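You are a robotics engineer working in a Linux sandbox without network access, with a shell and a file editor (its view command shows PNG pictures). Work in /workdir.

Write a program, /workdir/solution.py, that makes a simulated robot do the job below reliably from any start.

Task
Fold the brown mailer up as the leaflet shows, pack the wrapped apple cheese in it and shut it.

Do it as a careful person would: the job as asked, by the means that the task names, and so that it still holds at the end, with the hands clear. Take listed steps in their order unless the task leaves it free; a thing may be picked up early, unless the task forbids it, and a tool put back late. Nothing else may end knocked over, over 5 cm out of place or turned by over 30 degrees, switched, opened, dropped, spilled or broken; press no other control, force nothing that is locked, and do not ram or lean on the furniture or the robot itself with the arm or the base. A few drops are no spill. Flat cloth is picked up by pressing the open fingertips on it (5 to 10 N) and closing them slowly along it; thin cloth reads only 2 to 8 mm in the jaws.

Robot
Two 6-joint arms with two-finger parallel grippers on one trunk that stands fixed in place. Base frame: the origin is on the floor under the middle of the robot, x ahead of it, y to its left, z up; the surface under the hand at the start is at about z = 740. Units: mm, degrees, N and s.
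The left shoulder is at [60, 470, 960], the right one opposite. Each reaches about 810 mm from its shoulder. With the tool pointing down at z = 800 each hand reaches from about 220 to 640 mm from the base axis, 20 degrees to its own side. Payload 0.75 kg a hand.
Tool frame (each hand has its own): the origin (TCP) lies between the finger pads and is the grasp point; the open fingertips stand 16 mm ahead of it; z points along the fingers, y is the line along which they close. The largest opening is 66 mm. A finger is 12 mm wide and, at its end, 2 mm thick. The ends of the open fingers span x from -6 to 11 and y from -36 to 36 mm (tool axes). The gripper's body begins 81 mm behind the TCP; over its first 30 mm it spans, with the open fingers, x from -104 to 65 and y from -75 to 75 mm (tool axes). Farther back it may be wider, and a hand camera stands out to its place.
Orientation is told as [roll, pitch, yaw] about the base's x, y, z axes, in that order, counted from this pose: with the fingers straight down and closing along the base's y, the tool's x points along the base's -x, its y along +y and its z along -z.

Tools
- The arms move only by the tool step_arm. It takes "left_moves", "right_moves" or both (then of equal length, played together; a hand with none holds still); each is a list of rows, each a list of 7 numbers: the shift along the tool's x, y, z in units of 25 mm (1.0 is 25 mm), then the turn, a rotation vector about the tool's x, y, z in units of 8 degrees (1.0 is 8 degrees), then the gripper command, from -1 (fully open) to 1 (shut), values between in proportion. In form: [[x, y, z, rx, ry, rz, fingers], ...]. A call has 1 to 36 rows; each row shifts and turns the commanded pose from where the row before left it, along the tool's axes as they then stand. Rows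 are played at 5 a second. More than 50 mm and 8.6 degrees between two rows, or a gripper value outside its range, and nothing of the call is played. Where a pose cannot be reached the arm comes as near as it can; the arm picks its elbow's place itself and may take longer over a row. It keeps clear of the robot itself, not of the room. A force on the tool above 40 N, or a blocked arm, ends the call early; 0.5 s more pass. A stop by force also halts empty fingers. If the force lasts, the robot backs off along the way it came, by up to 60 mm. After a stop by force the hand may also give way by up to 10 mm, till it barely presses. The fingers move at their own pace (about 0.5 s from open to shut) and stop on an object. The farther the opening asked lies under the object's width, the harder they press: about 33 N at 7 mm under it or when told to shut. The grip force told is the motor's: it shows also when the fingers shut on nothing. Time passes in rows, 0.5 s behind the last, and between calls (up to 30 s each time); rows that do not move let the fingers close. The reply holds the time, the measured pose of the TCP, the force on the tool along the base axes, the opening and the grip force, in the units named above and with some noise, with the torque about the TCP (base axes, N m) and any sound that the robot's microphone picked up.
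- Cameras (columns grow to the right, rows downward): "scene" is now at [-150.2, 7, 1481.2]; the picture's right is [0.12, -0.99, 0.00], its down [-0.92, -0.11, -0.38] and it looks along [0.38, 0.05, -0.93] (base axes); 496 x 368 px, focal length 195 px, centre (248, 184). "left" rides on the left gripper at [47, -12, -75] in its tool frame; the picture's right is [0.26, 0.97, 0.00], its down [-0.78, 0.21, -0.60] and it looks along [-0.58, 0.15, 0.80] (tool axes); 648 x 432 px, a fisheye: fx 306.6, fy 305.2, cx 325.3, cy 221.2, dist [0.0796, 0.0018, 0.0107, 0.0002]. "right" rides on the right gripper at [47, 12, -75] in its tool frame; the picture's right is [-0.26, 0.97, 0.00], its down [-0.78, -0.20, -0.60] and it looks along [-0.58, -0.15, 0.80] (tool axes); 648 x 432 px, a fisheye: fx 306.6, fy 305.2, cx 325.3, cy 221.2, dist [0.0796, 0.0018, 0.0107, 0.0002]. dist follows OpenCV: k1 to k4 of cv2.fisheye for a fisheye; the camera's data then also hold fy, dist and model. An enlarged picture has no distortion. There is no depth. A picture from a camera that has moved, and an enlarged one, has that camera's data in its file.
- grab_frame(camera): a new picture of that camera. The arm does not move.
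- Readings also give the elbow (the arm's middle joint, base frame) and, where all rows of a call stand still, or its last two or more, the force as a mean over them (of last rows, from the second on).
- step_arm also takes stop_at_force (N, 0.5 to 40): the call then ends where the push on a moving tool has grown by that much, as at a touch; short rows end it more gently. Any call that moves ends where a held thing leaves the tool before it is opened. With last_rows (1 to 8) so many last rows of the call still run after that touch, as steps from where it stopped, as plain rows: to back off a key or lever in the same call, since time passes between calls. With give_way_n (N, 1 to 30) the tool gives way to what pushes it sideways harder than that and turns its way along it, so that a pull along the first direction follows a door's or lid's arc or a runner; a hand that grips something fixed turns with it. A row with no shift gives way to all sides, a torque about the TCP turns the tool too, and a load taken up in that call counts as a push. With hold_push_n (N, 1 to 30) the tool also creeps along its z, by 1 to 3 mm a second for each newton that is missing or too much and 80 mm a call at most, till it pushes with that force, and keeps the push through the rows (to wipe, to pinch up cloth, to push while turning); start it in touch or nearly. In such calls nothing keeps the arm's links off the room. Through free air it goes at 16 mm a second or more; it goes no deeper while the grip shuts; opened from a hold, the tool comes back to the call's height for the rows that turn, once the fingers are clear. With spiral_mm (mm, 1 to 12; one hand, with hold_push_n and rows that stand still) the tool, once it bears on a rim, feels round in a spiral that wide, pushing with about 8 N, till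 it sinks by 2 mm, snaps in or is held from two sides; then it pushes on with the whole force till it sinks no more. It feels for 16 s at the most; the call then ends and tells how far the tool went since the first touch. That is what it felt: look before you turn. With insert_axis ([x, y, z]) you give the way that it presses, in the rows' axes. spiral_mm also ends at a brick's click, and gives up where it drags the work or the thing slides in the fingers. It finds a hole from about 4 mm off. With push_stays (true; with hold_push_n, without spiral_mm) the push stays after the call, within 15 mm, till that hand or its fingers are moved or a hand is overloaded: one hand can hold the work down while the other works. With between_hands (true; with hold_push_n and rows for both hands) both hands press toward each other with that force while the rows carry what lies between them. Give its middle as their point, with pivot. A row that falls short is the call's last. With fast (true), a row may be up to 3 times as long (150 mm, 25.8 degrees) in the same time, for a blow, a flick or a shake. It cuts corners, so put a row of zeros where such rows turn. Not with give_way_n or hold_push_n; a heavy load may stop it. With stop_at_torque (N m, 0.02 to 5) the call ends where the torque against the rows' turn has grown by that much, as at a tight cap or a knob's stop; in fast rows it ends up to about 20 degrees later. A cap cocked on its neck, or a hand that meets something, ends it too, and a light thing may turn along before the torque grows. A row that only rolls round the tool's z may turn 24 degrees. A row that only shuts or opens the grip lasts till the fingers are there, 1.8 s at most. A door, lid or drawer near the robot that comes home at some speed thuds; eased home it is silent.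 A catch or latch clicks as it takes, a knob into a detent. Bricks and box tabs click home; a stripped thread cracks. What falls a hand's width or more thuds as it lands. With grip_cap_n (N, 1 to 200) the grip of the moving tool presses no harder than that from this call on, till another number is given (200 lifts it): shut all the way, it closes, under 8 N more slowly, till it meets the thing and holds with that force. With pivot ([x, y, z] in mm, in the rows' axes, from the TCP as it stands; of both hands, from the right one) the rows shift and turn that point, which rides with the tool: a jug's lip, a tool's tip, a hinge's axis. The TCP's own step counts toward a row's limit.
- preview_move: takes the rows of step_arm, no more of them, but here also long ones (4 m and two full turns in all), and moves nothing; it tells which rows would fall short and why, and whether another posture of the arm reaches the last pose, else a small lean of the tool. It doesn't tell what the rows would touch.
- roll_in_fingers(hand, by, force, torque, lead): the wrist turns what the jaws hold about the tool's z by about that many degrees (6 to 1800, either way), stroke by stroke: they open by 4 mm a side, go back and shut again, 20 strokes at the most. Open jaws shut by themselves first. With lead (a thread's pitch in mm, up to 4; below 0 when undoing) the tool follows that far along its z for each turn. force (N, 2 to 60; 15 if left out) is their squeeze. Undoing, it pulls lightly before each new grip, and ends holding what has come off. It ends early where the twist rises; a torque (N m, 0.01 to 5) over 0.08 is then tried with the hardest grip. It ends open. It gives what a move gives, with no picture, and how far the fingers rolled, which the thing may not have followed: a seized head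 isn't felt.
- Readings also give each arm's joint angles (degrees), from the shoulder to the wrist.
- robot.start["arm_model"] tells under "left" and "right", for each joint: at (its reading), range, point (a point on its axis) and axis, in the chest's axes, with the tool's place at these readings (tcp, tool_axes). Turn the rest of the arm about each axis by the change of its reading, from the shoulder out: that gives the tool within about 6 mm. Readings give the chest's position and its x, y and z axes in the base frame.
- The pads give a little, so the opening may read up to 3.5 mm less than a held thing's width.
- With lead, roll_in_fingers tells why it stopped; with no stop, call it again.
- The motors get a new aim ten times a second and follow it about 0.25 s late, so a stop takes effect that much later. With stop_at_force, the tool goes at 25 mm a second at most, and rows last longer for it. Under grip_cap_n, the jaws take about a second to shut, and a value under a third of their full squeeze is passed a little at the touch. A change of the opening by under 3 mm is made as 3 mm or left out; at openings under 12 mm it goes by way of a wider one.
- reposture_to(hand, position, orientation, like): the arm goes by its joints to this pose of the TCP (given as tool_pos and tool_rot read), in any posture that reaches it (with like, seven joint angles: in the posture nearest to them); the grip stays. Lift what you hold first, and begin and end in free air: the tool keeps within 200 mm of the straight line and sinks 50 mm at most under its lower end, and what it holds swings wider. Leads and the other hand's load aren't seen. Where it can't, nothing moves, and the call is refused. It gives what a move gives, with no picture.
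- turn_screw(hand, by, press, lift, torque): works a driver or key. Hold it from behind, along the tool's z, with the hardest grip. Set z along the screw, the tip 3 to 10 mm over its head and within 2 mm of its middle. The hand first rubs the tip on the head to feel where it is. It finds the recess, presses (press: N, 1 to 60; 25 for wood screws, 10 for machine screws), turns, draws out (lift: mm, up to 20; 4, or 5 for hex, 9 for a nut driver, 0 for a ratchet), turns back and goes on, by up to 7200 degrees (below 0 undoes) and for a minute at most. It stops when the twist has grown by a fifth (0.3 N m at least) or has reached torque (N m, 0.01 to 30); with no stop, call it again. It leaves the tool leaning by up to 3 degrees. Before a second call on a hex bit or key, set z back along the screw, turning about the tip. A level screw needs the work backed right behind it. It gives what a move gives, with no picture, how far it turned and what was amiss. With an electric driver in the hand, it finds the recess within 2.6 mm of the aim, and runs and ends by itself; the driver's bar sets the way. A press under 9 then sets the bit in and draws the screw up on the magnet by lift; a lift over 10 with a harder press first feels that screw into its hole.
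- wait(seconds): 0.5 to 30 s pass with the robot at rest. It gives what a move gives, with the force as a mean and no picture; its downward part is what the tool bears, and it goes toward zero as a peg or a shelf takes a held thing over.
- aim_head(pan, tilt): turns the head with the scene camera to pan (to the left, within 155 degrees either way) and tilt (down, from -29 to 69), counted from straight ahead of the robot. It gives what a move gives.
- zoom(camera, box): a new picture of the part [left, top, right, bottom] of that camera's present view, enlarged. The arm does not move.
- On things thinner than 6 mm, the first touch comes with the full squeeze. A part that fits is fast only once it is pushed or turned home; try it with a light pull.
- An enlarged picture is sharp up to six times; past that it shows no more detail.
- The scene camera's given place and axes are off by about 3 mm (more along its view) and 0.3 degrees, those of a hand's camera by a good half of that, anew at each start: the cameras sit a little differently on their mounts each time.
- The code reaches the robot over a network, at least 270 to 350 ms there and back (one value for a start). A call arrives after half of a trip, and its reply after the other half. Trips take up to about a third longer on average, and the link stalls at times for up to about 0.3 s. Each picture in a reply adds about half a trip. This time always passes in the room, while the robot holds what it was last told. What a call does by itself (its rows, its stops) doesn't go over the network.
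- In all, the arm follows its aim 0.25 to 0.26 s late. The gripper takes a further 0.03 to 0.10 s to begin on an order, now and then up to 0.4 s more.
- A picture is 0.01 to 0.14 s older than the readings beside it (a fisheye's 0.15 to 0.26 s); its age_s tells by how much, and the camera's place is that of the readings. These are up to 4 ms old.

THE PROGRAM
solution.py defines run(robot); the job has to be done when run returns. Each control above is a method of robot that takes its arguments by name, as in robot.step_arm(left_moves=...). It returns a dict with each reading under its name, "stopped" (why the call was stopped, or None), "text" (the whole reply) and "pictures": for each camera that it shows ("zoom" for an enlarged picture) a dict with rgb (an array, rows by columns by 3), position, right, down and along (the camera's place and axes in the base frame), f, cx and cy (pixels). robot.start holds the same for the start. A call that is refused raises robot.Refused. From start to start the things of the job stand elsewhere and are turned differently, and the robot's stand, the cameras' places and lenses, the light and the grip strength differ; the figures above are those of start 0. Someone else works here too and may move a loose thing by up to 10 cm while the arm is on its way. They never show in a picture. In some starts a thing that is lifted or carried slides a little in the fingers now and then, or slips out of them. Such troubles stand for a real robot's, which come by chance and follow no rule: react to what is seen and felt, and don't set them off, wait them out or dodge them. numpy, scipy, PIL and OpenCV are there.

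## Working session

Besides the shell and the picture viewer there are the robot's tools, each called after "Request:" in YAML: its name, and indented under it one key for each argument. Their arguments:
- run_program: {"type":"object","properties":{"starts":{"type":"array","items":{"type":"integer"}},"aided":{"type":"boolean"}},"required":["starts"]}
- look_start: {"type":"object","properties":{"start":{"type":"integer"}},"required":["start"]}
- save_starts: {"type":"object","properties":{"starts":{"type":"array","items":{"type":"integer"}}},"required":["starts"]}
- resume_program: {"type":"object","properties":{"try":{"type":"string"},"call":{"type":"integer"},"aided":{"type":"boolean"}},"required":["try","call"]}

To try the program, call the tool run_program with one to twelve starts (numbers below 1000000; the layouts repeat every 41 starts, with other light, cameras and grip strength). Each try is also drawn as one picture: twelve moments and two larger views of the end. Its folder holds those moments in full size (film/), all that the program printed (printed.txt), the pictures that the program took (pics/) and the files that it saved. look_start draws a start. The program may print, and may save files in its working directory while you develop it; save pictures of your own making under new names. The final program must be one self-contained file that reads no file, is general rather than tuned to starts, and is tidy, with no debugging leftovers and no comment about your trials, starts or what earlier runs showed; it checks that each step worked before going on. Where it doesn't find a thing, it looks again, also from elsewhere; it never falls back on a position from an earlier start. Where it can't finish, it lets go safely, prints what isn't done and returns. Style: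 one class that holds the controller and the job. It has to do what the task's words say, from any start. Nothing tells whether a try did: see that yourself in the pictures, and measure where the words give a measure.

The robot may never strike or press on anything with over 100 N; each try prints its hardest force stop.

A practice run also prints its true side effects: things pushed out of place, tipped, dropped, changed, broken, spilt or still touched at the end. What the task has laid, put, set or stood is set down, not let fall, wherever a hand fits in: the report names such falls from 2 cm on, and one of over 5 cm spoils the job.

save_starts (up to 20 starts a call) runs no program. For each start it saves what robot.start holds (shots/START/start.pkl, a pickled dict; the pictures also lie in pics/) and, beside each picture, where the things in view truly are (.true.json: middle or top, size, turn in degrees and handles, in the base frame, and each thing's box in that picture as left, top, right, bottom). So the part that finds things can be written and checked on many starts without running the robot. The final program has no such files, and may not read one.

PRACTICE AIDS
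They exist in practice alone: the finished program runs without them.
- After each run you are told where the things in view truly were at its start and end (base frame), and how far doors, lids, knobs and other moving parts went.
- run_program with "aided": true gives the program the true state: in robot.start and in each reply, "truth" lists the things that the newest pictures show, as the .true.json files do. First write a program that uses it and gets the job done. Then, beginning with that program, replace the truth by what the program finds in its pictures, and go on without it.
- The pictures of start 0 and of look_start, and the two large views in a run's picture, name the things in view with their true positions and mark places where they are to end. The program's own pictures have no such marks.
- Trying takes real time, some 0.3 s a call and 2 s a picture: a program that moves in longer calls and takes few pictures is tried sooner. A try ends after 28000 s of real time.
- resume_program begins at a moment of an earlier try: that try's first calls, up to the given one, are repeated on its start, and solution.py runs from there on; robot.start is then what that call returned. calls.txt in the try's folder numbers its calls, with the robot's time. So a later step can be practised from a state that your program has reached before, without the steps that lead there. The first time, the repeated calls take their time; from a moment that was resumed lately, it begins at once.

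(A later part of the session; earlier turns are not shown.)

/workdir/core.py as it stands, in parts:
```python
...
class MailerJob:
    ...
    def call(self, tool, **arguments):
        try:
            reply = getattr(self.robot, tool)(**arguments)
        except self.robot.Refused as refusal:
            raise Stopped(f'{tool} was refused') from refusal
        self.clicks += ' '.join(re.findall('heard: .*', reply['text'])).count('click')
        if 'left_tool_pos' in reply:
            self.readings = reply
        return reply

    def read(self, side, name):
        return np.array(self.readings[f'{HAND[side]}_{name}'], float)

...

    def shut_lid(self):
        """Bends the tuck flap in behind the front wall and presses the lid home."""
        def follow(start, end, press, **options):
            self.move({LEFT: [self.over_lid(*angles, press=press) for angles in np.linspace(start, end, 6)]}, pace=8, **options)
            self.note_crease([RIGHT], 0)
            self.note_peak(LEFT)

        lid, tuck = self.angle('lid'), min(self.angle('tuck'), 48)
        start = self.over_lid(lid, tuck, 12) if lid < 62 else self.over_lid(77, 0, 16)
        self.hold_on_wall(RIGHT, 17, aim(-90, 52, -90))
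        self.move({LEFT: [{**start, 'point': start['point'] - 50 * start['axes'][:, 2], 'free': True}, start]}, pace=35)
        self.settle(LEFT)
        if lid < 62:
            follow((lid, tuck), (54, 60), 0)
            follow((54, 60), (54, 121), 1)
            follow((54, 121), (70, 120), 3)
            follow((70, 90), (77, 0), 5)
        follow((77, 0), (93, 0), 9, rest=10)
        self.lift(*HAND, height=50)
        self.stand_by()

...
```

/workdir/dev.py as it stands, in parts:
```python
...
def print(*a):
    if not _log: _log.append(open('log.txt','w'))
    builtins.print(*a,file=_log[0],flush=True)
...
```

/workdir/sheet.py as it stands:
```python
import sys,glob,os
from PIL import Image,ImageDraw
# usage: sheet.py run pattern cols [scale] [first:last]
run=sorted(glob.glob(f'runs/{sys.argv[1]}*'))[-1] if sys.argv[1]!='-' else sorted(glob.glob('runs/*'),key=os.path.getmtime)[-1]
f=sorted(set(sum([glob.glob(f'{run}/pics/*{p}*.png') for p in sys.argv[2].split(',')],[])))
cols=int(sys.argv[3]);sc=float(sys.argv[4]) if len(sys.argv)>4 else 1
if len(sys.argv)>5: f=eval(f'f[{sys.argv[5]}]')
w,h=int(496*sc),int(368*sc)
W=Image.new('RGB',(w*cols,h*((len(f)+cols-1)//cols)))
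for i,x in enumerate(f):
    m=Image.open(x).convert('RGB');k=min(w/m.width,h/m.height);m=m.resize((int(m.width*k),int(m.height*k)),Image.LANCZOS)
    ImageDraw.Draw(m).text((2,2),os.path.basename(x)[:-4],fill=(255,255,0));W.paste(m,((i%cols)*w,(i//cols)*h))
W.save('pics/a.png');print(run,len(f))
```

```bash
cd /workdir; awk '/>> fold_side_wall/{c++} c==1' runs/071_start4/log.txt | cut -c1-230; awk '/>> fold_side_wall/{c++} c==1' runs/071_start3/log.txt | cut -c1-200 | sed -n '7,16p'
```

```text
>> fold_side_wall -1
440 r tip [-10.7 193.4  60. ] err [-0.7  0.1 -1.1] F [-1.4 -2.5 -6.4] w 65.9 [-10.9 158.6 116. ] 0.1
441 r tip [-10.4 153.4  99.1] err [-0.7  1.3  1.2] F [-0.9 -2.1 -5.9] w 65.9 [-11. 117. 154.] 0.4
442 r tip [-11.  127.6 109.5] err [-1.2  2.1  1.4] F [-0.3 -3.  -5.9] w 65.9 [-11.4  90.8 164.2] 0.4
443 r tip [-10.2 115.2 112.5] err [-0.5  1.5  1.5] F [-7.3 -5.9  1.2] w 65.9 [-10.6  77.7 166.7] 0.3
444 r tip [-11.4 101.  113.3] err [-1.7  2.3  1.1] F [-5.6 -5.9  1.7] w 65.9 [-12.   63.2 167.2] 0.1
445 r tip [-11.2  87.5 112.6] err [-1.5  2.4  0.9] F [-5.6 -4.9  1.8] w 65.9 [-11.7  49.3 166.3] 0.0
446 r tip [-11.5  74.3 110.2] err [-1.6  2.5  0.5] F [-5.5 -6.3  1.7] w 65.9 [-11.8  35.5 163.5] 0.0
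447 r tip [-11.1  74.1 110.5] err [-1.3  2.7  0.8] F [-6.2 -6.1  0.9] w 65.9 [-11.5  35.3 163.9]
453 r tip [-15.  137.   48.4] err [0.9 3.3 1.8] F [-5.3 -3.9  4.5] w 3.3 [-15.  140.2  47.6]
454 r tip [-15.5 161.6  10. ] err [ 0.6 -2.3 -1.7] F [-6.2 -7.8  6.3] w 2.6 [-15.5 163.8  11.4]
   ang 458 {Rinner: 18, Rtop: 57, Router: 31, Lback ear: 88, Rfront ear: 86, Rback ear: 88, Linner: 20, back: 74, lid: -38, Lfront ear: 84, front: 86} [405.0, -7.0, 741.0] 1.0 0
   MISREAD 458 {'lid': '-38>-10'}
461 r tip [-26.6  97.3  43.7] err [ 4.1  4.7 16.6] F [-12.6 -16.5  21.6] w 48.8 [-26.6  50.2  56.7]
464 r tip [-23.4  92.   54.8] err [ 6.4 19.7 35.6] F [ 1.1  6.1 22.7] w 42.2 [-23.6  49.8  55.5]
   ! 466 stopped in row 2 (right hand): the force on the tool passed its limit at 40 N (the readings are from after the stop); the commanded pose is now the measured one
fold side wall was cut short: stopped in row 2 (right hand): the force on the tool passed its limit at 40 N (the readings are from after the stop); the commanded pose is now the measured one
   ang 479 {Rinner: 54, Rtop: 42, Router: 52, Lback ear: 88, Rfront ear: 86, Rback ear: 86, Linner: 20, back: 76, lid: -38, Lfront ear: 84, front: 86} [408.0, 3.0, 741.0] -1.0 0
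   MISREAD 479 {'lid': '-38>-10', 'left wing': '1>-11', 'right back ear': '86>100', 'right top': '42>57', 'right inner': '54>36'}
== fold_side_wall: call 482 t 1054.7 404.0 6.1 -0.6
366 r tip [-11.   92.5 112.8] err [-1.2  0.9 -0.3] F [-5.8 -6.1  1.4] w 65.7 [-11.3  54.4 166.4] 0.0
367 r tip [-10.9  79.3 111.6] err [-1.1  0.7  0.1] F [-6.6 -6.7  1.8] w 65.7 [-11.2  40.9 164.9] 0.3
368 r tip [-11.   78.6 111.4] err [-1.3  1.5 -0.2] F [-5.7 -5.9  2. ] w 65.5 [-11.5  40.1 164.4]
374 r tip [-13.  140.5  48.2] err [2.9 0.2 1.7] F [-6.3 -6.2  7.1] w 2.3 [-13.  142.8  47.6]
375 r tip [-12.2 160.5  12.6] err [ 3.7 -1.2  1. ] F [-3.4 -7.6  5.7] w 2.7 [-12.2 162.8  14. ]
   ang 379 {Linner: 16, Lback ear: 90, Lfront ear: 84, back: 81, front: 85, Rinner: 18, Rtop: 53, Router: 32, Rback ear: 89, Rfront ear: 86} [392.0, 8.0, 741.0] 1.0 0
382 r tip [-28.4 100.6  30.9] err [2.5 0.8 3.4] F [-4.6 -6.7  3.7] w 47.0 [-28.4  55.1  42.9]
385 r tip [-30.   95.5  26.1] err [0.5 4.7 6.3] F [ 5.1  9.6 -0.3] w 17.8 [-30.1  77.7  25.5]
389 r tip [-31.7  95.7  12.5] err [-0.7  1.5  0.5] F [-3.  -5.5  2. ] w 8.2 [-31.7  87.5  12.5]
   ! 391 ['heard: click, click']
```

```bash
cd /workdir; ls runs/071_start4/pics | grep png | tail -42 | head -16 | tr '\n' ' '; python3 sheet.py 071_start4 zoom 2 1 '-19:-15'; for r in runs/069_start{5,17,9} runs/071_start{1,3}; do awk '/>> fold_side_wall/{c++} c>=1' $r/log.txt | grep -A2 'ang.*top: [3-6]' | grep -v MISREAD | sed -E 's/.*back: ([0-9]+).*front: ([0-9]+).*/b \1 f \2/; s/ w .*//' | grep -v '^--' | cut -c1-100 | paste -s -d' '; done
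```

```text
169_zoom.png 170_scene.png 171_zoom.png 196_zoom.png 197_scene.png 198_zoom.png 216_zoom.png 217_scene.png 218_zoom.png 232_zoom.png 233_scene.png 234_zoom.png 264_zoom.png 265_scene.png 266_zoom.png 294_zoom.png runs/071_start4 4
b 81 f 86 376 r tip [-26.4  98.2  29.7] err [4.4 3.  2. ] F [-3.2 -6.9  4. ] 379 r tip [-28.8  97.   25.8] err [2.  3.4 6. ] F [2.5 6.8 1.3] b 88 f 88 427 l tip [-30.6  98.9  28.1] err [ 0.4 -3.   0.7] F [-4.3  6.6  4. ] 430 l tip [-30.8  94.4  27.8] err [ 0.2 -7.2  8.1] F [ 5.6 -9.3  1. ]
b 82 f 86 452 r tip [-27.8 102.1  30.1] err [ 3.3 -0.8  2.5] F [-3.1 -6.1  4.4] b 88 f 88 502 l tip [-28.9 100.1  29.8] err [ 2.2 -2.3  2.4] F [-3.1  6.8  3.5] 505 l tip [-30.3  94.9  26.5] err [ 0.8 -6.8  6.7] F [ 3.4 -8.5  1.6]
   ang 413 {Rfront ear: 85, Lfront ear: 87, Rinner: 16, front: 86, Linner: 16, Rtop: 58, Lback ear:     ! 416 stopped in row 9 (right hand): the held thing left the tool; the commanded pose is now the  418 r tip [-29.7  99.9  28.6] err [1.3 2.2 1.2] F [-2.1 -3.5  2.5]    ang 466 {Rfront ear: 90, Louter: 29, Lfront ear: 87, Ltop: 56, Rinner: 98, front: 88, Linner: 18, 469 l tip [-28.6 100.7  29.2] err [ 2.4 -1.6  1.8] F [-4.2  6.   3.6] 472 l tip [-30.2  95.3  28. ] err [ 0.1 -6.2  8.2] F [ 4.6 -9.   1. ]
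b 80 f 86 364 r tip [-27.4  99.3  31.5] err [3.5 2.8 4. ] F [-3.7 -7.9  3.9]    ! 367 stopped in row 9 (right hand): the held thing left the tool; the commanded pose is now the  b 88 f 88 413 l tip [-30.6 100.1  28.7] err [ 0.4 -1.9  1.4] F [-3.   6.9  2.9] 416 l tip [-31.   95.   28.1] err [ 0.  -6.5  8.2] F [ 3.9 -7.5  2.2]
b 81 f 85 382 r tip [-28.4 100.6  30.9] err [2.5 0.8 3.4] F [-4.6 -6.7  3.7] 385 r tip [-30.   95.5  26.1] err [0.5 4.7 6.3] F [ 5.1  9.6 -0.3] b 88 f 88 428 l tip [-29.1  99.8  30.2] err [ 1.9 -1.9  2.8] F [-2.3  5.5  3.4] 431 l tip [-29.9  95.3  28.3] err [ 1.  -6.3  8.5] F [ 3.7 -8.5  2.4]
```

View /workdir/pics/a.png

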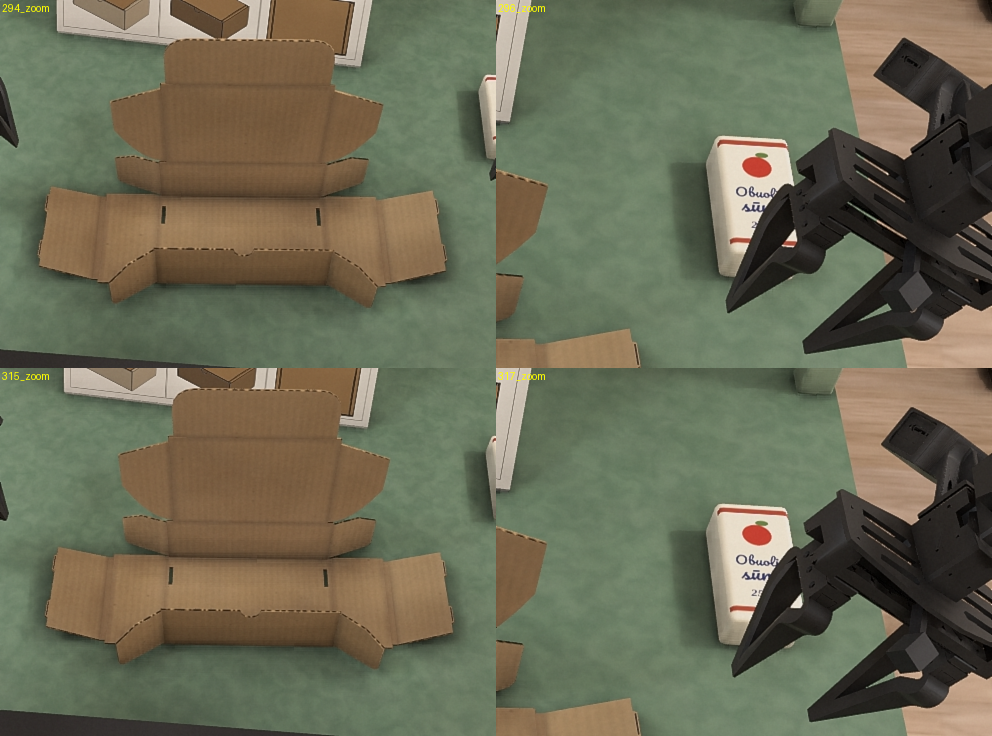

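Request:
run_program:
  starts: [4,9,6,8,10,11]
  aided: true

```text
start 4: the program ran to its end; ended at 1219 s after 541 calls; force stops 0; side effects: none; picture: runs/072_start4/film.png
truly, at the start (base frame, mm): brown mailer middle [320.0, 169.0, 741.0], turned -82.0 degrees; wrapped apple cheese middle [331.0, -184.0, 756.0], turned -98.0 degrees; brown mailer inside top [324.0, 170.0, 743.0], turned -82.0 degrees; brown mailer right inner wall middle [348.0, -28.0, 741.0], turned to 0.0 degrees (shut 90.0, open 0.0); brown mailer right wall top middle [343.0, 6.0, 741.0], turned to 0.0 degrees (shut 90.0, open 0.0); brown mailer right outer wall middle [338.0, 41.0, 741.0], turned to 0.0 degrees (shut 90.0, open 0.0); brown mailer left back ear middle [394.0, 303.0, 741.0], turned to 0.0 degrees (shut 90.0, open 0.0); brown mailer left lid wing middle [488.0, 304.0, 741.0], turned to 0.0 degrees (shut 90.0, open 0.0); brown mailer right front ear middle [246.0, 35.0, 741.0], turned to -0.0 degrees (shut 90.0, open 0.0); brown mailer right back ear middle [428.0, 61.0, 741.0], turned to 0.0 degrees (shut 90.0, open 0.0); brown mailer left inner wall middle [292.0, 366.0, 741.0], turned to 0.0 degrees (shut 90.0, open 0.0); brown mailer left wall top middle [297.0, 333.0, 741.0], turned to 0.0 degrees (shut 90.0, open 0.0); brown mailer left outer wall middle [302.0, 298.0, 741.0], turned to 0.0 degrees (shut 90.0, open 0.0); brown mailer back wall middle [412.0, 182.0, 741.0], turned to -0.0 degrees (shut 90.0, open 0.0); brown mailer right lid wing middle [519.0, 86.0, 741.0], turned to 0.0 degrees (shut 90.0, open 0.0); brown mailer lid middle [503.0, 195.0, 741.0], turned to 0.0 degrees (shut 90.0, open 0.0)
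truly, at the end (base frame, mm): brown mailer middle [394.0, 4.0, 741.0], turned -90.0 degrees; wrapped apple cheese middle [395.0, 2.0, 759.0], turned 0.0 degrees; brown mailer left wall top middle [393.0, 99.0, 805.0], turned to 81.5 degrees (shut 90.0, open 0.0); brown mailer right wall top middle [394.0, -91.0, 805.0], turned to 81.0 degrees (shut 90.0, open 0.0); brown mailer left outer wall middle [393.0, 102.0, 773.0], turned to 89.6 degrees (shut 90.0, open 0.0); brown mailer right outer wall middle [394.0, -95.0, 773.0], turned to 89.7 degrees (shut 90.0, open 0.0); brown mailer left inner wall middle [393.0, 95.0, 774.0], turned to 97.8 degrees (shut 90.0, open 0.0); brown mailer left front ear middle [359.0, 99.0, 772.0], turned to 89.5 degrees (shut 90.0, open 0.0); brown mailer left back ear middle [427.0, 99.0, 771.0], turned to 89.6 degrees (shut 90.0, open 0.0); brown mailer left lid wing middle [393.0, 91.0, 779.0], turned to 89.0 degrees (shut 90.0, open 0.0); brown mailer right inner wall middle [394.0, -88.0, 775.0], turned to 98.9 degrees (shut 90.0, open 0.0); brown mailer right front ear middle [360.0, -91.0, 772.0], turned to 89.6 degrees (shut 90.0, open 0.0); brown mailer right lid wing middle [394.0, -84.0, 779.0], turned to 88.4 degrees (shut 90.0, open 0.0); brown mailer lid middle [394.0, 4.0, 802.0], turned to 91.0 degrees (shut 90.0, open 0.0); brown mailer tuck flap middle [335.0, 4.0, 772.0], turned to 88.6 degrees (shut 90.0, open 0.0); brown mailer front wall middle [332.0, 4.0, 773.0], turned to 89.2 degrees (shut 90.0, open 0.0)
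truly, parts that move: brown mailer right inner wall turns from 90 (shut) to 0 (open) degrees: 0 at the start, 0 to 110 on the way, 98.9 at the end; brown mailer right wall top turns from 90 (shut) to 0 (open) degrees: 0 at the start, -0.7 to 97.7 on the way, 81 at the end; brown mailer right outer wall turns from 90 (shut) to 0 (open) degrees: 0 at the start, -0.1 to 90.4 on the way, 89.7 at the end; brown mailer left back ear turns from 90 (shut) to 0 (open) degrees: 0 at the start, -51.8 to 154.1 on the way, 89.6 at the end; brown mailer left lid wing turns from 90 (shut) to 0 (open) degrees: 0 at the start, 0 to 89 on the way, 89 at the end; brown mailer right front ear turns from 90 (shut) to 0 (open) degrees: -0 at the start, -69.2 to 150.5 on the way, 89.6 at the end; brown mailer right back ear turns from 90 (shut) to 0 (open) degrees: 0 at the start, -51.8 to 152.4 on the way, 89.5 at the end; brown mailer left inner wall turns from 90 (shut) to 0 (open) degrees: 0 at the start, 0 to 109.1 on the way, 97.8 at the end

start 9: the program ran to its end; ended at 1443 s after 668 calls; force stops 0; side effects: none; picture: runs/072_start9/film.png
truly, at the start (base frame, mm): brown mailer middle [398.0, 308.0, 741.0], turned -79.0 degrees; wrapped apple cheese middle [420.0, -70.0, 756.0], turned -90.0 degrees; brown mailer inside top [402.0, 309.0, 743.0], turned -79.0 degrees; brown mailer right front ear middle [332.0, 170.0, 741.0], turned to -0.0 degrees (shut 90.0, open 0.0); brown mailer left outer wall middle [372.0, 435.0, 741.0], turned to 0.0 degrees (shut 90.0, open 0.0); brown mailer left front ear middle [284.0, 410.0, 741.0], turned to -0.0 degrees (shut 90.0, open 0.0); brown mailer left wall top middle [366.0, 470.0, 741.0], turned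 to 0.0 degrees (shut 90.0, open 0.0); brown mailer right inner wall middle [437.0, 113.0, 741.0], turned to 0.0 degrees (shut 90.0, open 0.0); brown mailer front wall middle [307.0, 290.0, 741.0], turned to 0.0 degrees (shut 90.0, open 0.0); brown mailer left inner wall middle [359.0, 503.0, 741.0], turned to 0.0 degrees (shut 90.0, open 0.0); brown mailer right wall top middle [431.0, 146.0, 741.0], turned to 0.0 degrees (shut 90.0, open 0.0); brown mailer left back ear middle [464.0, 446.0, 741.0], turned to 0.0 degrees (shut 90.0, open 0.0); brown mailer right outer wall middle [424.0, 181.0, 741.0], turned to 0.0 degrees (shut 90.0, open 0.0); brown mailer back wall middle [489.0, 326.0, 741.0], turned to -0.0 degrees (shut 90.0, open 0.0); brown mailer left lid wing middle [558.0, 453.0, 741.0], turned to 0.0 degrees (shut 90.0, open 0.0); brown mailer lid middle [579.0, 344.0, 741.0], turned to 0.0 degrees (shut 90.0, open 0.0)
truly, at the end (base frame, mm): brown mailer middle [408.0, -6.0, 741.0], turned -91.0 degrees; brown mailer left wall top middle [409.0, 89.0, 805.0], turned to 87.6 degrees (shut 90.0, open 0.0); brown mailer right wall top middle [407.0, -101.0, 805.0], turned to 83.8 degrees (shut 90.0, open 0.0); brown mailer left outer wall middle [409.0, 92.0, 773.0], turned to 89.6 degrees (shut 90.0, open 0.0); brown mailer right outer wall middle [407.0, -105.0, 773.0], turned to 89.6 degrees (shut 90.0, open 0.0); brown mailer left front ear middle [375.0, 89.0, 772.0], turned to 89.5 degrees (shut 90.0, open 0.0); brown mailer left inner wall middle [409.0, 85.0, 774.0], turned to 91.7 degrees (shut 90.0, open 0.0); brown mailer left lid wing middle [410.0, 81.0, 779.0], turned to 89.0 degrees (shut 90.0, open 0.0); brown mailer left back ear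 middle [443.0, 88.0, 771.0], turned to 89.6 degrees (shut 90.0, open 0.0); brown mailer right inner wall middle [407.0, -98.0, 774.0], turned to 96.6 degrees (shut 90.0, open 0.0); brown mailer right front ear middle [372.0, -101.0, 772.0], turned to 89.5 degrees (shut 90.0, open 0.0); brown mailer right lid wing middle [407.0, -94.0, 779.0], turned to 87.9 degrees (shut 90.0, open 0.0); brown mailer lid middle [408.0, -6.0, 802.0], turned to 91.0 degrees (shut 90.0, open 0.0); brown mailer tuck flap middle [349.0, -5.0, 772.0], turned to 88.6 degrees (shut 90.0, open 0.0); brown mailer front wall middle [346.0, -5.0, 773.0], turned to 89.2 degrees (shut 90.0, open 0.0); brown mailer back wall middle [469.0, -7.0, 773.0], turned to 91.2 degrees (shut 90.0, open 0.0)
truly, parts that move: brown mailer right front ear turns from 90 (shut) to 0 (open) degrees: -0 at the start, -69.5 to 145.9 on the way, 89.5 at the end; brown mailer left outer wall turns from 90 (shut) to 0 (open) degrees: 0 at the start, -0.5 to 90.4 on the way, 89.6 at the end; brown mailer left front ear turns from 90 (shut) to 0 (open) degrees: -0 at the start, -66.2 to 146.9 on the way, 89.5 at the end; brown mailer left wall top turns from 90 (shut) to 0 (open) degrees: 0 at the start, -0.4 to 102.1 on the way, 87.6 at the end; brown mailer right inner wall turns from 90 (shut) to 0 (open) degrees: 0 at the start, 0 to 110 on the way, 96.6 at the end; brown mailer front wall turns from 90 (shut) to 0 (open) degrees: 0 at the start, 0 to 158.2 on the way, 89.2 at the end; brown mailer left inner wall turns from 90 (shut) to 0 (open) degrees: 0 at the start, 0 to 106.8 on the way, 91.7 at the end; brown mailer right wall top turns from 90 (shut) to 0 (open) degrees: 0 at the start, -0.4 to 95.4 on the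 way, 83.8 at the end

start 6: the program ran to its end; ended at 1287 s after 580 calls; force stops 0; side effects: none; picture: runs/072_start6/film.png
truly, at the start (base frame, mm): brown mailer middle [302.0, 210.0, 741.0], turned -99.0 degrees; wrapped apple cheese middle [306.0, -134.0, 756.0], turned -95.0 degrees; brown mailer inside top [306.0, 210.0, 743.0], turned -99.0 degrees; brown mailer right inner wall middle [271.0, 14.0, 741.0], turned to 0.0 degrees (shut 90.0, open 0.0); brown mailer right wall top middle [276.0, 48.0, 741.0], turned to 0.0 degrees (shut 90.0, open 0.0); brown mailer right outer wall middle [282.0, 82.0, 741.0], turned to 0.0 degrees (shut 90.0, open 0.0); brown mailer left inner wall middle [333.0, 407.0, 741.0], turned to 0.0 degrees (shut 90.0, open 0.0); brown mailer left wall top middle [327.0, 373.0, 741.0], turned to 0.0 degrees (shut 90.0, open 0.0); brown mailer right back ear middle [374.0, 75.0, 741.0], turned to 0.0 degrees (shut 90.0, open 0.0); brown mailer right front ear middle [192.0, 104.0, 741.0], turned to -0.0 degrees (shut 90.0, open 0.0); brown mailer left outer wall middle [322.0, 339.0, 741.0], turned to 0.0 degrees (shut 90.0, open 0.0); brown mailer left back ear middle [411.0, 317.0, 741.0], turned to 0.0 degrees (shut 90.0, open 0.0); brown mailer left front ear middle [230.0, 346.0, 741.0], turned to -0.0 degrees (shut 90.0, open 0.0); brown mailer right lid wing middle [468.0, 73.0, 741.0], turned to 0.0 degrees (shut 90.0, open 0.0); brown mailer back wall middle [394.0, 196.0, 741.0], turned to -0.0 degrees (shut 90.0, open 0.0); brown mailer left lid wing middle [502.0, 291.0, 741.0], turned to 0.0 degrees (shut 90.0, open 0.0)
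truly, at the end (base frame, mm): brown mailer middle [389.0, 21.0, 741.0], turned -90.0 degrees; wrapped apple cheese middle [392.0, 27.0, 759.0], turned 0.0 degrees; brown mailer left wall top middle [390.0, 116.0, 805.0], turned to 80.7 degrees (shut 90.0, open 0.0); brown mailer right wall top middle [389.0, -74.0, 805.0], turned to 81.4 degrees (shut 90.0, open 0.0); brown mailer left outer wall middle [390.0, 119.0, 773.0], turned to 89.6 degrees (shut 90.0, open 0.0); brown mailer right outer wall middle [389.0, -78.0, 773.0], turned to 89.7 degrees (shut 90.0, open 0.0); brown mailer left inner wall middle [390.0, 112.0, 775.0], turned to 98.6 degrees (shut 90.0, open 0.0); brown mailer right inner wall middle [389.0, -71.0, 774.0], turned to 98.9 degrees (shut 90.0, open 0.0); brown mailer left front ear middle [355.0, 116.0, 772.0], turned to 89.5 degrees (shut 90.0, open 0.0); brown mailer right front ear middle [354.0, -74.0, 772.0], turned to 89.6 degrees (shut 90.0, open 0.0); brown mailer left back ear middle [423.0, 116.0, 771.0], turned to 89.6 degrees (shut 90.0, open 0.0); brown mailer right lid wing middle [389.0, -67.0, 779.0], turned to 87.9 degrees (shut 90.0, open 0.0); brown mailer left lid wing middle [390.0, 108.0, 779.0], turned to 89.0 degrees (shut 90.0, open 0.0); brown mailer lid middle [389.0, 21.0, 802.0], turned to 91.0 degrees (shut 90.0, open 0.0); brown mailer tuck flap middle [330.0, 21.0, 772.0], turned to 88.6 degrees (shut 90.0, open 0.0); brown mailer front wall middle [327.0, 21.0, 773.0], turned to 89.2 degrees (shut 90.0, open 0.0)
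truly, parts that move: brown mailer right inner wall turns from 90 (shut) to 0 (open) degrees: 0 at the start, 0 to 110.2 on the way, 98.9 at the end; brown mailer right wall top turns from 90 (shut) to 0 (open) degrees: 0 at the start, -0.3 to 96.5 on the way, 81.4 at the end; brown mailer right outer wall turns from 90 (shut) to 0 (open) degrees: 0 at the start, -0.1 to 90.4 on the way, 89.7 at the end; brown mailer left inner wall turns from 90 (shut) to 0 (open) degrees: 0 at the start, 0 to 107.4 on the way, 98.6 at the end; brown mailer left wall top turns from 90 (shut) to 0 (open) degrees: 0 at the start, -0.4 to 102.5 on the way, 80.7 at the end; brown mailer right back ear turns from 90 (shut) to 0 (open) degrees: 0 at the start, -48.9 to 151.8 on the way, 89.5 at the end; brown mailer right front ear turns from 90 (shut) to 0 (open) degrees: -0 at the start, -71.3 to 151.1 on the way, 89.6 at the end; brown mailer left outer wall turns from 90 (shut) to 0 (open) degrees: 0 at the start, -0.3 to 90 on the way, 89.6 at the end

start 8: the program ran to its end; ended at 1228 s after 554 calls; force stops 0; side effects: none; picture: runs/072_start8/film.png
truly, at the start (base frame, mm): brown mailer middle [282.0, 168.0, 741.0], turned -82.0 degrees; wrapped apple cheese middle [320.0, -220.0, 756.0], turned -90.0 degrees; brown mailer inside top [286.0, 168.0, 743.0], turned -82.0 degrees; brown mailer left back ear middle [356.0, 301.0, 741.0], turned to 0.0 degrees (shut 90.0, open 0.0); brown mailer right inner wall middle [309.0, -30.0, 741.0], turned to 0.0 degrees (shut 90.0, open 0.0); brown mailer right wall top middle [305.0, 4.0, 741.0], turned to 0.0 degrees (shut 90.0, open 0.0); brown mailer back wall middle [375.0, 180.0, 741.0], turned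 to -0.0 degrees (shut 90.0, open 0.0); brown mailer left outer wall middle [264.0, 296.0, 741.0], turned to 0.0 degrees (shut 90.0, open 0.0); brown mailer left lid wing middle [451.0, 302.0, 741.0], turned to 0.0 degrees (shut 90.0, open 0.0); brown mailer left wall top middle [260.0, 331.0, 741.0], turned to 0.0 degrees (shut 90.0, open 0.0); brown mailer right outer wall middle [300.0, 39.0, 741.0], turned to 0.0 degrees (shut 90.0, open 0.0); brown mailer right front ear middle [208.0, 34.0, 741.0], turned to -0.0 degrees (shut 90.0, open 0.0); brown mailer lid middle [465.0, 193.0, 741.0], turned to 0.0 degrees (shut 90.0, open 0.0); brown mailer left inner wall middle [255.0, 365.0, 741.0], turned to 0.0 degrees (shut 90.0, open 0.0); brown mailer right back ear middle [390.0, 59.0, 741.0], turned to 0.0 degrees (shut 90.0, open 0.0); brown mailer left front ear middle [175.0, 276.0, 741.0], turned to -0.0 degrees (shut 90.0, open 0.0)
truly, at the end (base frame, mm): brown mailer middle [398.0, 9.0, 741.0], turned -90.0 degrees; wrapped apple cheese middle [399.0, 10.0, 759.0], turned 1.0 degrees; brown mailer left wall top middle [398.0, 104.0, 805.0], turned to 80.6 degrees (shut 90.0, open 0.0); brown mailer right wall top middle [398.0, -86.0, 805.0], turned to 81.7 degrees (shut 90.0, open 0.0); brown mailer left outer wall middle [398.0, 107.0, 773.0], turned to 89.6 degrees (shut 90.0, open 0.0); brown mailer right outer wall middle [398.0, -90.0, 773.0], turned to 89.7 degrees (shut 90.0, open 0.0); brown mailer left inner wall middle [398.0, 100.0, 775.0], turned to 98.7 degrees (shut 90.0, open 0.0); brown mailer left front ear middle [364.0, 104.0, 772.0], turned to 89.5 degrees (shut 90.0, open 0.0); brown mailer left back ear middle [432.0, 104.0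, 771.0], turned to 89.6 degrees (shut 90.0, open 0.0); brown mailer left lid wing middle [399.0, 96.0, 779.0], turned to 89.0 degrees (shut 90.0, open 0.0); brown mailer right inner wall middle [398.0, -83.0, 774.0], turned to 98.7 degrees (shut 90.0, open 0.0); brown mailer right front ear middle [363.0, -86.0, 772.0], turned to 89.6 degrees (shut 90.0, open 0.0); brown mailer right back ear middle [431.0, -86.0, 771.0], turned to 89.6 degrees (shut 90.0, open 0.0); brown mailer right lid wing middle [398.0, -79.0, 779.0], turned to 87.9 degrees (shut 90.0, open 0.0); brown mailer lid middle [398.0, 9.0, 802.0], turned to 91.0 degrees (shut 90.0, open 0.0); brown mailer tuck flap middle [339.0, 9.0, 772.0], turned to 88.6 degrees (shut 90.0, open 0.0)
truly, parts that move: brown mailer left back ear turns from 90 (shut) to 0 (open) degrees: 0 at the start, -43.4 to 153 on the way, 89.6 at the end; brown mailer right inner wall turns from 90 (shut) to 0 (open) degrees: 0 at the start, 0 to 109.6 on the way, 98.7 at the end; brown mailer right wall top turns from 90 (shut) to 0 (open) degrees: 0 at the start, -0.4 to 101.4 on the way, 81.7 at the end; brown mailer back wall turns from 90 (shut) to 0 (open) degrees: -0 at the start, -0 to 152 on the way, 91.1 at the end; brown mailer left outer wall turns from 90 (shut) to 0 (open) degrees: 0 at the start, -1.2 to 90 on the way, 89.6 at the end; brown mailer left lid wing turns from 90 (shut) to 0 (open) degrees: 0 at the start, 0 to 90.1 on the way, 89 at the end; brown mailer left wall top turns from 90 (shut) to 0 (open) degrees: 0 at the start, -0.3 to 99 on the way, 80.6 at the end; brown mailer right outer wall turns from 90 (shut) to 0 (open) degrees: 0 at the start, -0.1 to 90.4 on the way, 89.7 at the end

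start 10: the program ran to its end; ended at 1192 s after 548 calls; force stops 0; side effects: none; picture: runs/072_start10/film.png
truly, at the start (base frame, mm): brown mailer middle [376.0, 112.0, 741.0], turned -72.0 degrees; wrapped apple cheese middle [359.0, -234.0, 756.0], turned -103.0 degrees; brown mailer inside top [380.0, 113.0, 743.0], turned -72.0 degrees; brown mailer left outer wall middle [336.0, 236.0, 741.0], turned to 0.0 degrees (shut 90.0, open 0.0); brown mailer left wall top middle [325.0, 269.0, 741.0], turned to 0.0 degrees (shut 90.0, open 0.0); brown mailer left back ear middle [426.0, 256.0, 741.0], turned to 0.0 degrees (shut 90.0, open 0.0); brown mailer left inner wall middle [315.0, 301.0, 741.0], turned to 0.0 degrees (shut 90.0, open 0.0); brown mailer left front ear middle [251.0, 200.0, 741.0], turned to -0.0 degrees (shut 90.0, open 0.0); brown mailer back wall middle [465.0, 140.0, 741.0], turned to -0.0 degrees (shut 90.0, open 0.0); brown mailer right front ear middle [326.0, -33.0, 741.0], turned to -0.0 degrees (shut 90.0, open 0.0); brown mailer front wall middle [288.0, 83.0, 741.0], turned to 0.0 degrees (shut 90.0, open 0.0); brown mailer right wall top middle [427.0, -45.0, 741.0], turned to 0.0 degrees (shut 90.0, open 0.0); brown mailer right inner wall middle [437.0, -78.0, 741.0], turned to 0.0 degrees (shut 90.0, open 0.0); brown mailer right outer wall middle [416.0, -12.0, 741.0], turned to 0.0 degrees (shut 90.0, open 0.0); brown mailer left lid wing middle [519.0, 274.0, 741.0], turned to 0.0 degrees (shut 90.0, open 0.0); brown mailer lid middle [552.0, 168.0, 741.0], turned to 0.0 degrees (shut 90.0, open 0.0)
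truly, at the end (base frame, mm): brown mailer middle [399.0, 4.0, 741.0], turned -91.0 degrees; brown mailer left wall top middle [400.0, 100.0, 805.0], turned to 80.7 degrees (shut 90.0, open 0.0); brown mailer right wall top middle [397.0, -91.0, 805.0], turned to 80.8 degrees (shut 90.0, open 0.0); brown mailer left outer wall middle [400.0, 103.0, 773.0], turned to 89.6 degrees (shut 90.0, open 0.0); brown mailer right outer wall middle [397.0, -94.0, 773.0], turned to 89.7 degrees (shut 90.0, open 0.0); brown mailer right inner wall middle [397.0, -88.0, 775.0], turned to 99.5 degrees (shut 90.0, open 0.0); brown mailer left inner wall middle [400.0, 96.0, 775.0], turned to 98.5 degrees (shut 90.0, open 0.0); brown mailer left front ear middle [366.0, 100.0, 772.0], turned to 89.5 degrees (shut 90.0, open 0.0); brown mailer left back ear middle [434.0, 99.0, 771.0], turned to 89.6 degrees (shut 90.0, open 0.0); brown mailer right front ear middle [363.0, -90.0, 772.0], turned to 89.6 degrees (shut 90.0, open 0.0); brown mailer right lid wing middle [398.0, -83.0, 779.0], turned to 87.9 degrees (shut 90.0, open 0.0); brown mailer left lid wing middle [400.0, 92.0, 779.0], turned to 89.0 degrees (shut 90.0, open 0.0); brown mailer lid middle [399.0, 4.0, 802.0], turned to 91.0 degrees (shut 90.0, open 0.0); brown mailer back wall middle [460.0, 3.0, 773.0], turned to 91.2 degrees (shut 90.0, open 0.0); brown mailer tuck flap middle [340.0, 5.0, 772.0], turned to 88.6 degrees (shut 90.0, open 0.0); brown mailer front wall middle [337.0, 5.0, 773.0], turned to 89.2 degrees (shut 90.0, open 0.0)
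truly, parts that move: brown mailer left outer wall turns from 90 (shut) to 0 (open) degrees: 0 at the start, -1.2 to 90 on the way, 89.6 at the end; brown mailer left wall top turns from 90 (shut) to 0 (open) degrees: 0 at the start, -0.5 to 104.7 on the way, 80.7 at the end; brown mailer left back ear turns from 90 (shut) to 0 (open) degrees: 0 at the start, -45.1 to 156.8 on the way, 89.6 at the end; brown mailer left inner wall turns from 90 (shut) to 0 (open) degrees: 0 at the start, 0 to 106.8 on the way, 98.5 at the end; brown mailer left front ear turns from 90 (shut) to 0 (open) degrees: -0 at the start, -64.1 to 148.2 on the way, 89.5 at the end; brown mailer back wall turns from 90 (shut) to 0 (open) degrees: -0 at the start, -0 to 152.4 on the way, 91.2 at the end; brown mailer right front ear turns from 90 (shut) to 0 (open) degrees: -0 at the start, -71.1 to 146.8 on the way, 89.6 at the end; brown mailer front wall turns from 90 (shut) to 0 (open) degrees: 0 at the start, 0 to 158.7 on the way, 89.2 at the end

start 11: the program ran to its end; ended at 1268 s after 591 calls; force stops 0; side effects: none; picture: runs/072_start11/film.png
truly, at the start (base frame, mm): brown mailer middle [371.0, 139.0, 741.0], turned -63.0 degrees; wrapped apple cheese middle [391.0, -227.0, 756.0], turned -92.0 degrees; brown mailer inside top [374.0, 141.0, 743.0], turned -63.0 degrees; brown mailer left back ear middle [396.0, 290.0, 741.0], turned to 0.0 degrees (shut 90.0, open 0.0); brown mailer left outer wall middle [311.0, 255.0, 741.0], turned to 0.0 degrees (shut 90.0, open 0.0); brown mailer left lid wing middle [484.0, 323.0, 741.0], turned to 0.0 degrees (shut 90.0, open 0.0); brown mailer left wall top middle [295.0, 286.0, 741.0], turned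 to 0.0 degrees (shut 90.0, open 0.0); brown mailer back wall middle [453.0, 182.0, 741.0], turned to -0.0 degrees (shut 90.0, open 0.0); brown mailer left inner wall middle [279.0, 316.0, 741.0], turned to 0.0 degrees (shut 90.0, open 0.0); brown mailer lid middle [535.0, 224.0, 741.0], turned to 0.0 degrees (shut 90.0, open 0.0); brown mailer right front ear middle [346.0, -11.0, 741.0], turned to -0.0 degrees (shut 90.0, open 0.0); brown mailer left front ear middle [233.0, 206.0, 741.0], turned to -0.0 degrees (shut 90.0, open 0.0); brown mailer right inner wall middle [463.0, -37.0, 741.0], turned to 0.0 degrees (shut 90.0, open 0.0); brown mailer right wall top middle [447.0, -7.0, 741.0], turned to 0.0 degrees (shut 90.0, open 0.0); brown mailer front wall middle [288.0, 97.0, 741.0], turned to 0.0 degrees (shut 90.0, open 0.0); brown mailer tuck flap middle [612.0, 265.0, 741.0], turned to 0.0 degrees (shut 90.0, open 0.0)
truly, at the end (base frame, mm): brown mailer middle [397.0, 4.0, 741.0], turned -90.0 degrees; brown mailer left wall top middle [397.0, 100.0, 805.0], turned to 80.1 degrees (shut 90.0, open 0.0); brown mailer right wall top middle [397.0, -91.0, 804.0], turned to 94.7 degrees (shut 90.0, open 0.0); brown mailer left outer wall middle [397.0, 103.0, 773.0], turned to 89.6 degrees (shut 90.0, open 0.0); brown mailer right outer wall middle [397.0, -94.0, 773.0], turned to 89.6 degrees (shut 90.0, open 0.0); brown mailer left inner wall middle [397.0, 96.0, 775.0], turned to 99.1 degrees (shut 90.0, open 0.0); brown mailer left front ear middle [363.0, 99.0, 772.0], turned to 89.5 degrees (shut 90.0, open 0.0); brown mailer left lid wing middle [398.0, 92.0, 779.0], turned to 89.0 degrees (shut 90.0, open 0.0); brown mailer left back ear middle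 [431.0, 100.0, 771.0], turned to 89.6 degrees (shut 90.0, open 0.0); brown mailer right inner wall middle [397.0, -88.0, 773.0], turned to 85.7 degrees (shut 90.0, open 0.0); brown mailer right front ear middle [363.0, -91.0, 772.0], turned to 89.5 degrees (shut 90.0, open 0.0); brown mailer right lid wing middle [398.0, -83.0, 779.0], turned to 87.9 degrees (shut 90.0, open 0.0); brown mailer lid middle [398.0, 4.0, 802.0], turned to 91.0 degrees (shut 90.0, open 0.0); brown mailer tuck flap middle [338.0, 4.0, 772.0], turned to 88.6 degrees (shut 90.0, open 0.0); brown mailer front wall middle [335.0, 4.0, 773.0], turned to 89.2 degrees (shut 90.0, open 0.0); brown mailer back wall middle [458.0, 4.0, 773.0], turned to 91.2 degrees (shut 90.0, open 0.0)
truly, parts that move: brown mailer left back ear turns from 90 (shut) to 0 (open) degrees: 0 at the start, -54.5 to 154 on the way, 89.6 at the end; brown mailer left outer wall turns from 90 (shut) to 0 (open) degrees: 0 at the start, -0.9 to 90.1 on the way, 89.6 at the end; brown mailer left lid wing turns from 90 (shut) to 0 (open) degrees: 0 at the start, 0 to 89 on the way, 89 at the end; brown mailer left wall top turns from 90 (shut) to 0 (open) degrees: 0 at the start, -4.4 to 95.2 on the way, 80.1 at the end; brown mailer back wall turns from 90 (shut) to 0 (open) degrees: -0 at the start, -0.1 to 154.8 on the way, 91.2 at the end; brown mailer left inner wall turns from 90 (shut) to 0 (open) degrees: 0 at the start, 0 to 110.5 on the way, 99.1 at the end; brown mailer lid turns from 90 (shut) to 0 (open) degrees: 0 at the start, -6.3 to 91 on the way, 91 at the end; brown mailer right front ear turns from 90 (shut) to 0 (open) degrees: -0 at the start, -70.2 to 146.9 on the way, 89.5 at the end
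```

```bash
cd /workdir; ls runs | tail -7; cat > an.py <<'P'
"""anomalies per run: python3 an.py RUN"""
import sys,re,glob
from collections import Counter
for r in sorted(glob.glob(f'runs/{sys.argv[1]}_*')):
    txt=open(r+'/log.txt').read(); L=txt.split('>> '); pos=None; out=[]; n=Counter()
    for b in L[1:]:
        name=b.split('\n')[0]; m=re.search(r'== .*? call (\d+) t [\d.]+ (.*)',b); n[name]+=1
        if not m: out.append(name+' ENDS '+b[-200:].replace('\n',' ')); continue
        p=[float(x) for x in m[2].split()]; e=[]
        if n[name]>1: e.append('again')
        if name.startswith('crease') and 'tuck' not in name:
            w=re.findall(r' w ([\d.]+)',b)
            if len(w)!=4: e.append('w'+'/'.join(str(round(float(x))) for x in w[1:]))
        if pos and not name.startswith(('shift','place','clear','calib','get')):
            d=[round(a-c) for a,c in zip(p,pos)]
            if max(map(abs,d))>7 or abs(d[2])>3: e.append(str(d).replace(' ',''))
        e+=[x for x in re.findall(r'press (\d+ \d+)',b) if int(x.split()[1])>35]
        e+=[x[:70] for x in re.findall(r'cut short: (.*)',b)]+[x.replace("'",'') for x in re.findall(r'MISREAD \d+ (.*)',b)]+re.findall(r'seen mailer [\d.]+',b)[:3]
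        e+=[x[:60] for x in re.findall(r'! \d+ (.*)',b) if 'click' not in x and 'held thing' not in x and 'passed its limit' not in x]
        if name.startswith('fold_side'):
            c=' '.join(re.findall('heard: .*',b)).count('click'); k=len(re.findall(r'tip.* w (?:2[2-5])\.\d \[',b))
            if c!=2: e.append(f'{c} clicks')
        if name=='shut_lid': e.append(f"{b.count('click')}c")
        if e and e!=['again'] or e and not name.startswith(('place','clear')): out.append(f"{name.replace('overbend_','o').replace('_wall','').replace('fold_','')}#{m[1]} "+' '.join(e))
        pos=p
    print(r[5:],'; '.join(out),'|',txt.strip().split('\n')[-1][:60])
P
python3 an.py 072
```

```text
071_start9
072_start10
072_start11
072_start4
072_start6
072_start8
072_start9
072_start10 shut_lid#548 0c | The mailer is folded and shut, with the cheese in it.
072_start11 side 1#451 the top of the wall is not creased 0 clicks; side 1#514 again; wings#550 {right wing: 86>99}; crease_tuck#566 {right wing: 87>99}; shut_lid#591 {right top: 95>77, right inner: 86>99} 0c | The mailer is folded and shut, with the cheese in it.
072_start4 crease_inner 1#143 w63/65/53/65/62/61/58; wings#503 {right wing: 86>99}; crease_tuck#519 {front: 89>83, right wing: 87>99}; shut_lid#541 {front: 89>82} 0c | The mailer is folded and shut, with the cheese in it.
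072_start6 raise_back#168 seen mailer 59.2; side -1#385 the top of the wall is not creased 0 clicks; side -1#452 again; wings#539 {right wing: 86>98}; shut_lid#580 0c | The mailer is folded and shut, with the cheese in it.
072_start8 oback#263 [-9,6,3] 24 36; shift_mailer#284 again; side 1#480 seen mailer 58.4; wings#516 {lid: 31>37, right wing: 86>99}; crease_tuck#532 {right wing: 87>99}; shut_lid#554 0c | The mailer is folded and shut, with the cheese in it.
072_start9 crease_inner 1#141 w56/65/59/59/58; crease_back_ear#174 w56/66/64/65/52/52 ["left hand out of reach, approached as far as the arm can: ; crease_back_ear#192 again; crease_front#260 w55/65/60/60/0 [23,-9,1]; shift_mailer#279 again; crease_front#295 again; shift_mailer#611 again; shut_lid#668 0c | The mailer is folded and shut, with the cheese in it.
```

```bash
cd /workdir; awk '/>> crease_back_ear/{c++} c==1' runs/072_start9/log.txt | head -12| cut -c1-260; awk '/>> crease_front_wall/{c++} c>=1' runs/072_start9/log.txt | awk '/overbend/{exit} 1' | cut -c1-170;  for r in 072_start6 072_start11; do grep -B6 'not creased' runs/$r/log.txt | cut -c1-230; done
```

```text
>> crease_back_ear
147 l tip [87.  94.5  3.2] err [-0.2 -0.2  0. ] F [ 1.6 -1.9 22. ] w 65.6 [ 86.7 160.1   0.8] 0.1
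148 l tip [86.7 97.4  2.8] err [-0.5 -2.  -0.4] F [-1.1 -0.5 19.9] w 56.1 [ 86.2 153.5   0.5] 8.3
156 l tip [88.3 88.2  2.7] err [ 0.4 -1.2  0.2] F [-5.2  6.7 20.1] w 65.6 [ 88.6 153.7   0.8] 0.0
157 l tip [88.3 88.5  2.3] err [ 0.3 -1.7 -0.2] F [-4.6  6.6 21.7] w 63.9 [ 88.3 152.3   0.3] 8.9
162 l tip [85.5 94.6  2.5] err [ 0.3  0.2 -0.6] F [-2.3  2.8 24.2] w 65.3 [ 85.9 159.8   0.4] 0.1
163 l tip [85.3 97.2  2.9] err [-0.  -3.7 -0.3] F [ 1.2 -3.1 19.8] w 52.0 [ 85.2 149.2   0.6] 8.8
164 l tip [85.4 97.   3.3] err [ 0.1 -0.4  0.4] F [-6.3  7.6 23.2] w 51.7 [ 85.3 148.3   9.5] 8.1
   ! 165 ["left hand out of reach, approached as far as the arm can: row 1 (row 1: the arm can't take that pose from this posture; short by 0.0 mm and 3.0 degrees)"]
   ang 171 {Rinner: 18, Linner: 20} [307.0, 23.0, 742.0] 1.0 0
== crease_back_ear: call 174 t 308.4 305.6 29.8 1.6
>> crease_front_wall
243 l tip [-65.   78.8   1.7] err [-0.1 -0.1 -0.3] F [ 2.  -3.  23.2] w 66.0 [-130.9   78.8   -1. ] 0.0
244 l tip [-66.5  79.1   1.4] err [ 3.5  0.5 -0.6] F [ 1.8 -0.6 20.2] w 55.4 [-121.9   79.5   -1.3] 8.6
249 l tip [-59.8  78.9   1.1] err [ 0.4  0.6 -0.8] F [-6.4  9.3 23.8] w 64.9 [-124.7   79.    -0.9] 0.1
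250 l tip [-60.2  77.6   1.5] err [ 2.4 -0.6 -0.4] F [-5.6  9.  23.8] w 60.2 [-120.3   77.6   -0.5] 8.2
251 l tip [-59.7  78.5   1.6] err [0.4 0.9 0. ] F [-6.4  8.7 24.2] w 60.2 [-119.5   78.6    8.8] 8.7
252 l tip [-77.4  85.3   3.6] err [  3.9   7.5 -19.2] F [-6.1  5.7  2.5] w 0.0 [-77.4  85.3   3.6] 16.8
   ang 257 {Rinner: 18, front: 5, Linner: 20, Lback ear: 2, back: 39} [421.0, -14.0, 742.0] 1.0 0
== crease_front_wall: call 260 t 505.2 418.8 -6.6 1.4
>> shift_mailer
273 l tip [-17.4 139.6   3.1] err [-2.9  0.8  0.5] F [ 7.7 -6.3  5.6] w 0.0 [-17.4 139.6   3.1] 18.0
273 r tip [-27.1 121.3   4.5] err [-4.7  1.2  0.4] F [8.2 2.6 5.3] w 0.0 [-27.1 121.3   4.5] 17.9
   ang 276 {Rinner: 18, front: 5, Linner: 20, Lback ear: 2, back: 38} [395.0, -6.0, 741.0] -1.0 0
== shift_mailer: call 279 t 539.7 393.7 1.1 -0.6
>> crease_front_wall
284 l tip [-62.   73.9   1.8] err [ 1.  -0.4 -0.2] F [-7.5 10.6 24.9] w 64.9 [-126.8   73.6   -0.7] 0.0
285 l tip [-61.6  73.7   1.7] err [ 4.6 -0.6 -0.2] F [-4.1  6.1 23. ] w 58.5 [-120.    73.3   -0.6] 9.2
286 l tip [-61.5  73.7   2. ] err [-0.  -0.2  0.3] F [-6.7  9.8 23.5] w 58.5 [-119.6   73.6    9.1] 8.0
287 l tip [-59.6  73.9   4.1] err [1.8 0.1 2.4] F [-6.5  9.2 25.2] w 58.5 [-101.2   73.8   45.3] 8.5
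   ang 292 {Rinner: 18, front: 22, Linner: 20, Lback ear: 2, back: 38} [396.0, -7.0, 741.0] -1.0 0
== crease_front_wall: call 295 t 580.4 394.0 0.4 -1.0
353 r tip [-14.4  87.4 113.8] err [-4.3  4.1  1.6] F [-6.6 -4.9  0.7] w 65.9 [-14.4  49.4 167.6] 0.0
354 r tip [-14.4  74.7 109.9] err [-4.6  2.9 -0.3] F [-5.9 -4.8  1.7] w 65.9 [-14.9  35.9 163.2] 0.0
355 r tip [-14.   73.6 110.7] err [-4.3  3.9  0.6] F [-7.1 -5.3  0.9] w 65.9 [-14.6  34.9 164. ]
363 r tip [-15.  137.9  47.5] err [0.8 3.9 1.3] F [-0.6 -0.9  1.2] w 0.0 [-15.  137.9  47.5]
364 r tip [-17.6 160.8   7.3] err [-1.5 -0.3 -5.2] F [-6.1 -9.2  2.2] w 0.0 [-17.6 160.8   7.3]
   ang 368 {Rinner: 20, Linner: 19, Rback ear: 88, Rfront ear: 88, Lback ear: 90, Lfront ear: 86, back: 80, front: 86} [399.0, 15.0, 741.0] 1.0 0
fold side wall was cut short: the top of the wall is not creased
418 l tip [-12.7  87.3 113.8] err [-3.  -4.7  0.4] F [-5.4  3.8  1.4] w 64.0 [-13.6  50.1 165.9] 0.1
419 l tip [-12.1  72.4 113.3] err [-2.2 -6.1  1.6] F [-5.5  4.4  1.3] w 64.0 [-12.6  34.9 165.1] 0.1
420 l tip [-11.8  72.8 112.4] err [-1.8 -5.9  0.7] F [-5.1  3.4  2.1] w 64.0 [-12.2  35.1 164.1]
429 l tip [-14.9 136.8  46.6] err [ 1.1 -5.   0.4] F [-1.7  2.3  1.8] w 0.0 [-14.9 136.8  46.6]
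430 l tip [-17.  159.8   8.5] err [-1.  -0.7 -3.9] F [-5.5  8.   3.6] w 0.0 [-17.  159.8   8.5]
   ang 434 {Lback ear: 89, back: 88, Linner: 20, Rfront ear: 90, Lfront ear: 86, Rinner: 98, Rtop: 81, front: 89, Router: 90, Rback ear: 90} [400.0, 9.0, 741.0] 1.0 0
fold side wall was cut short: the top of the wall is not creased
```

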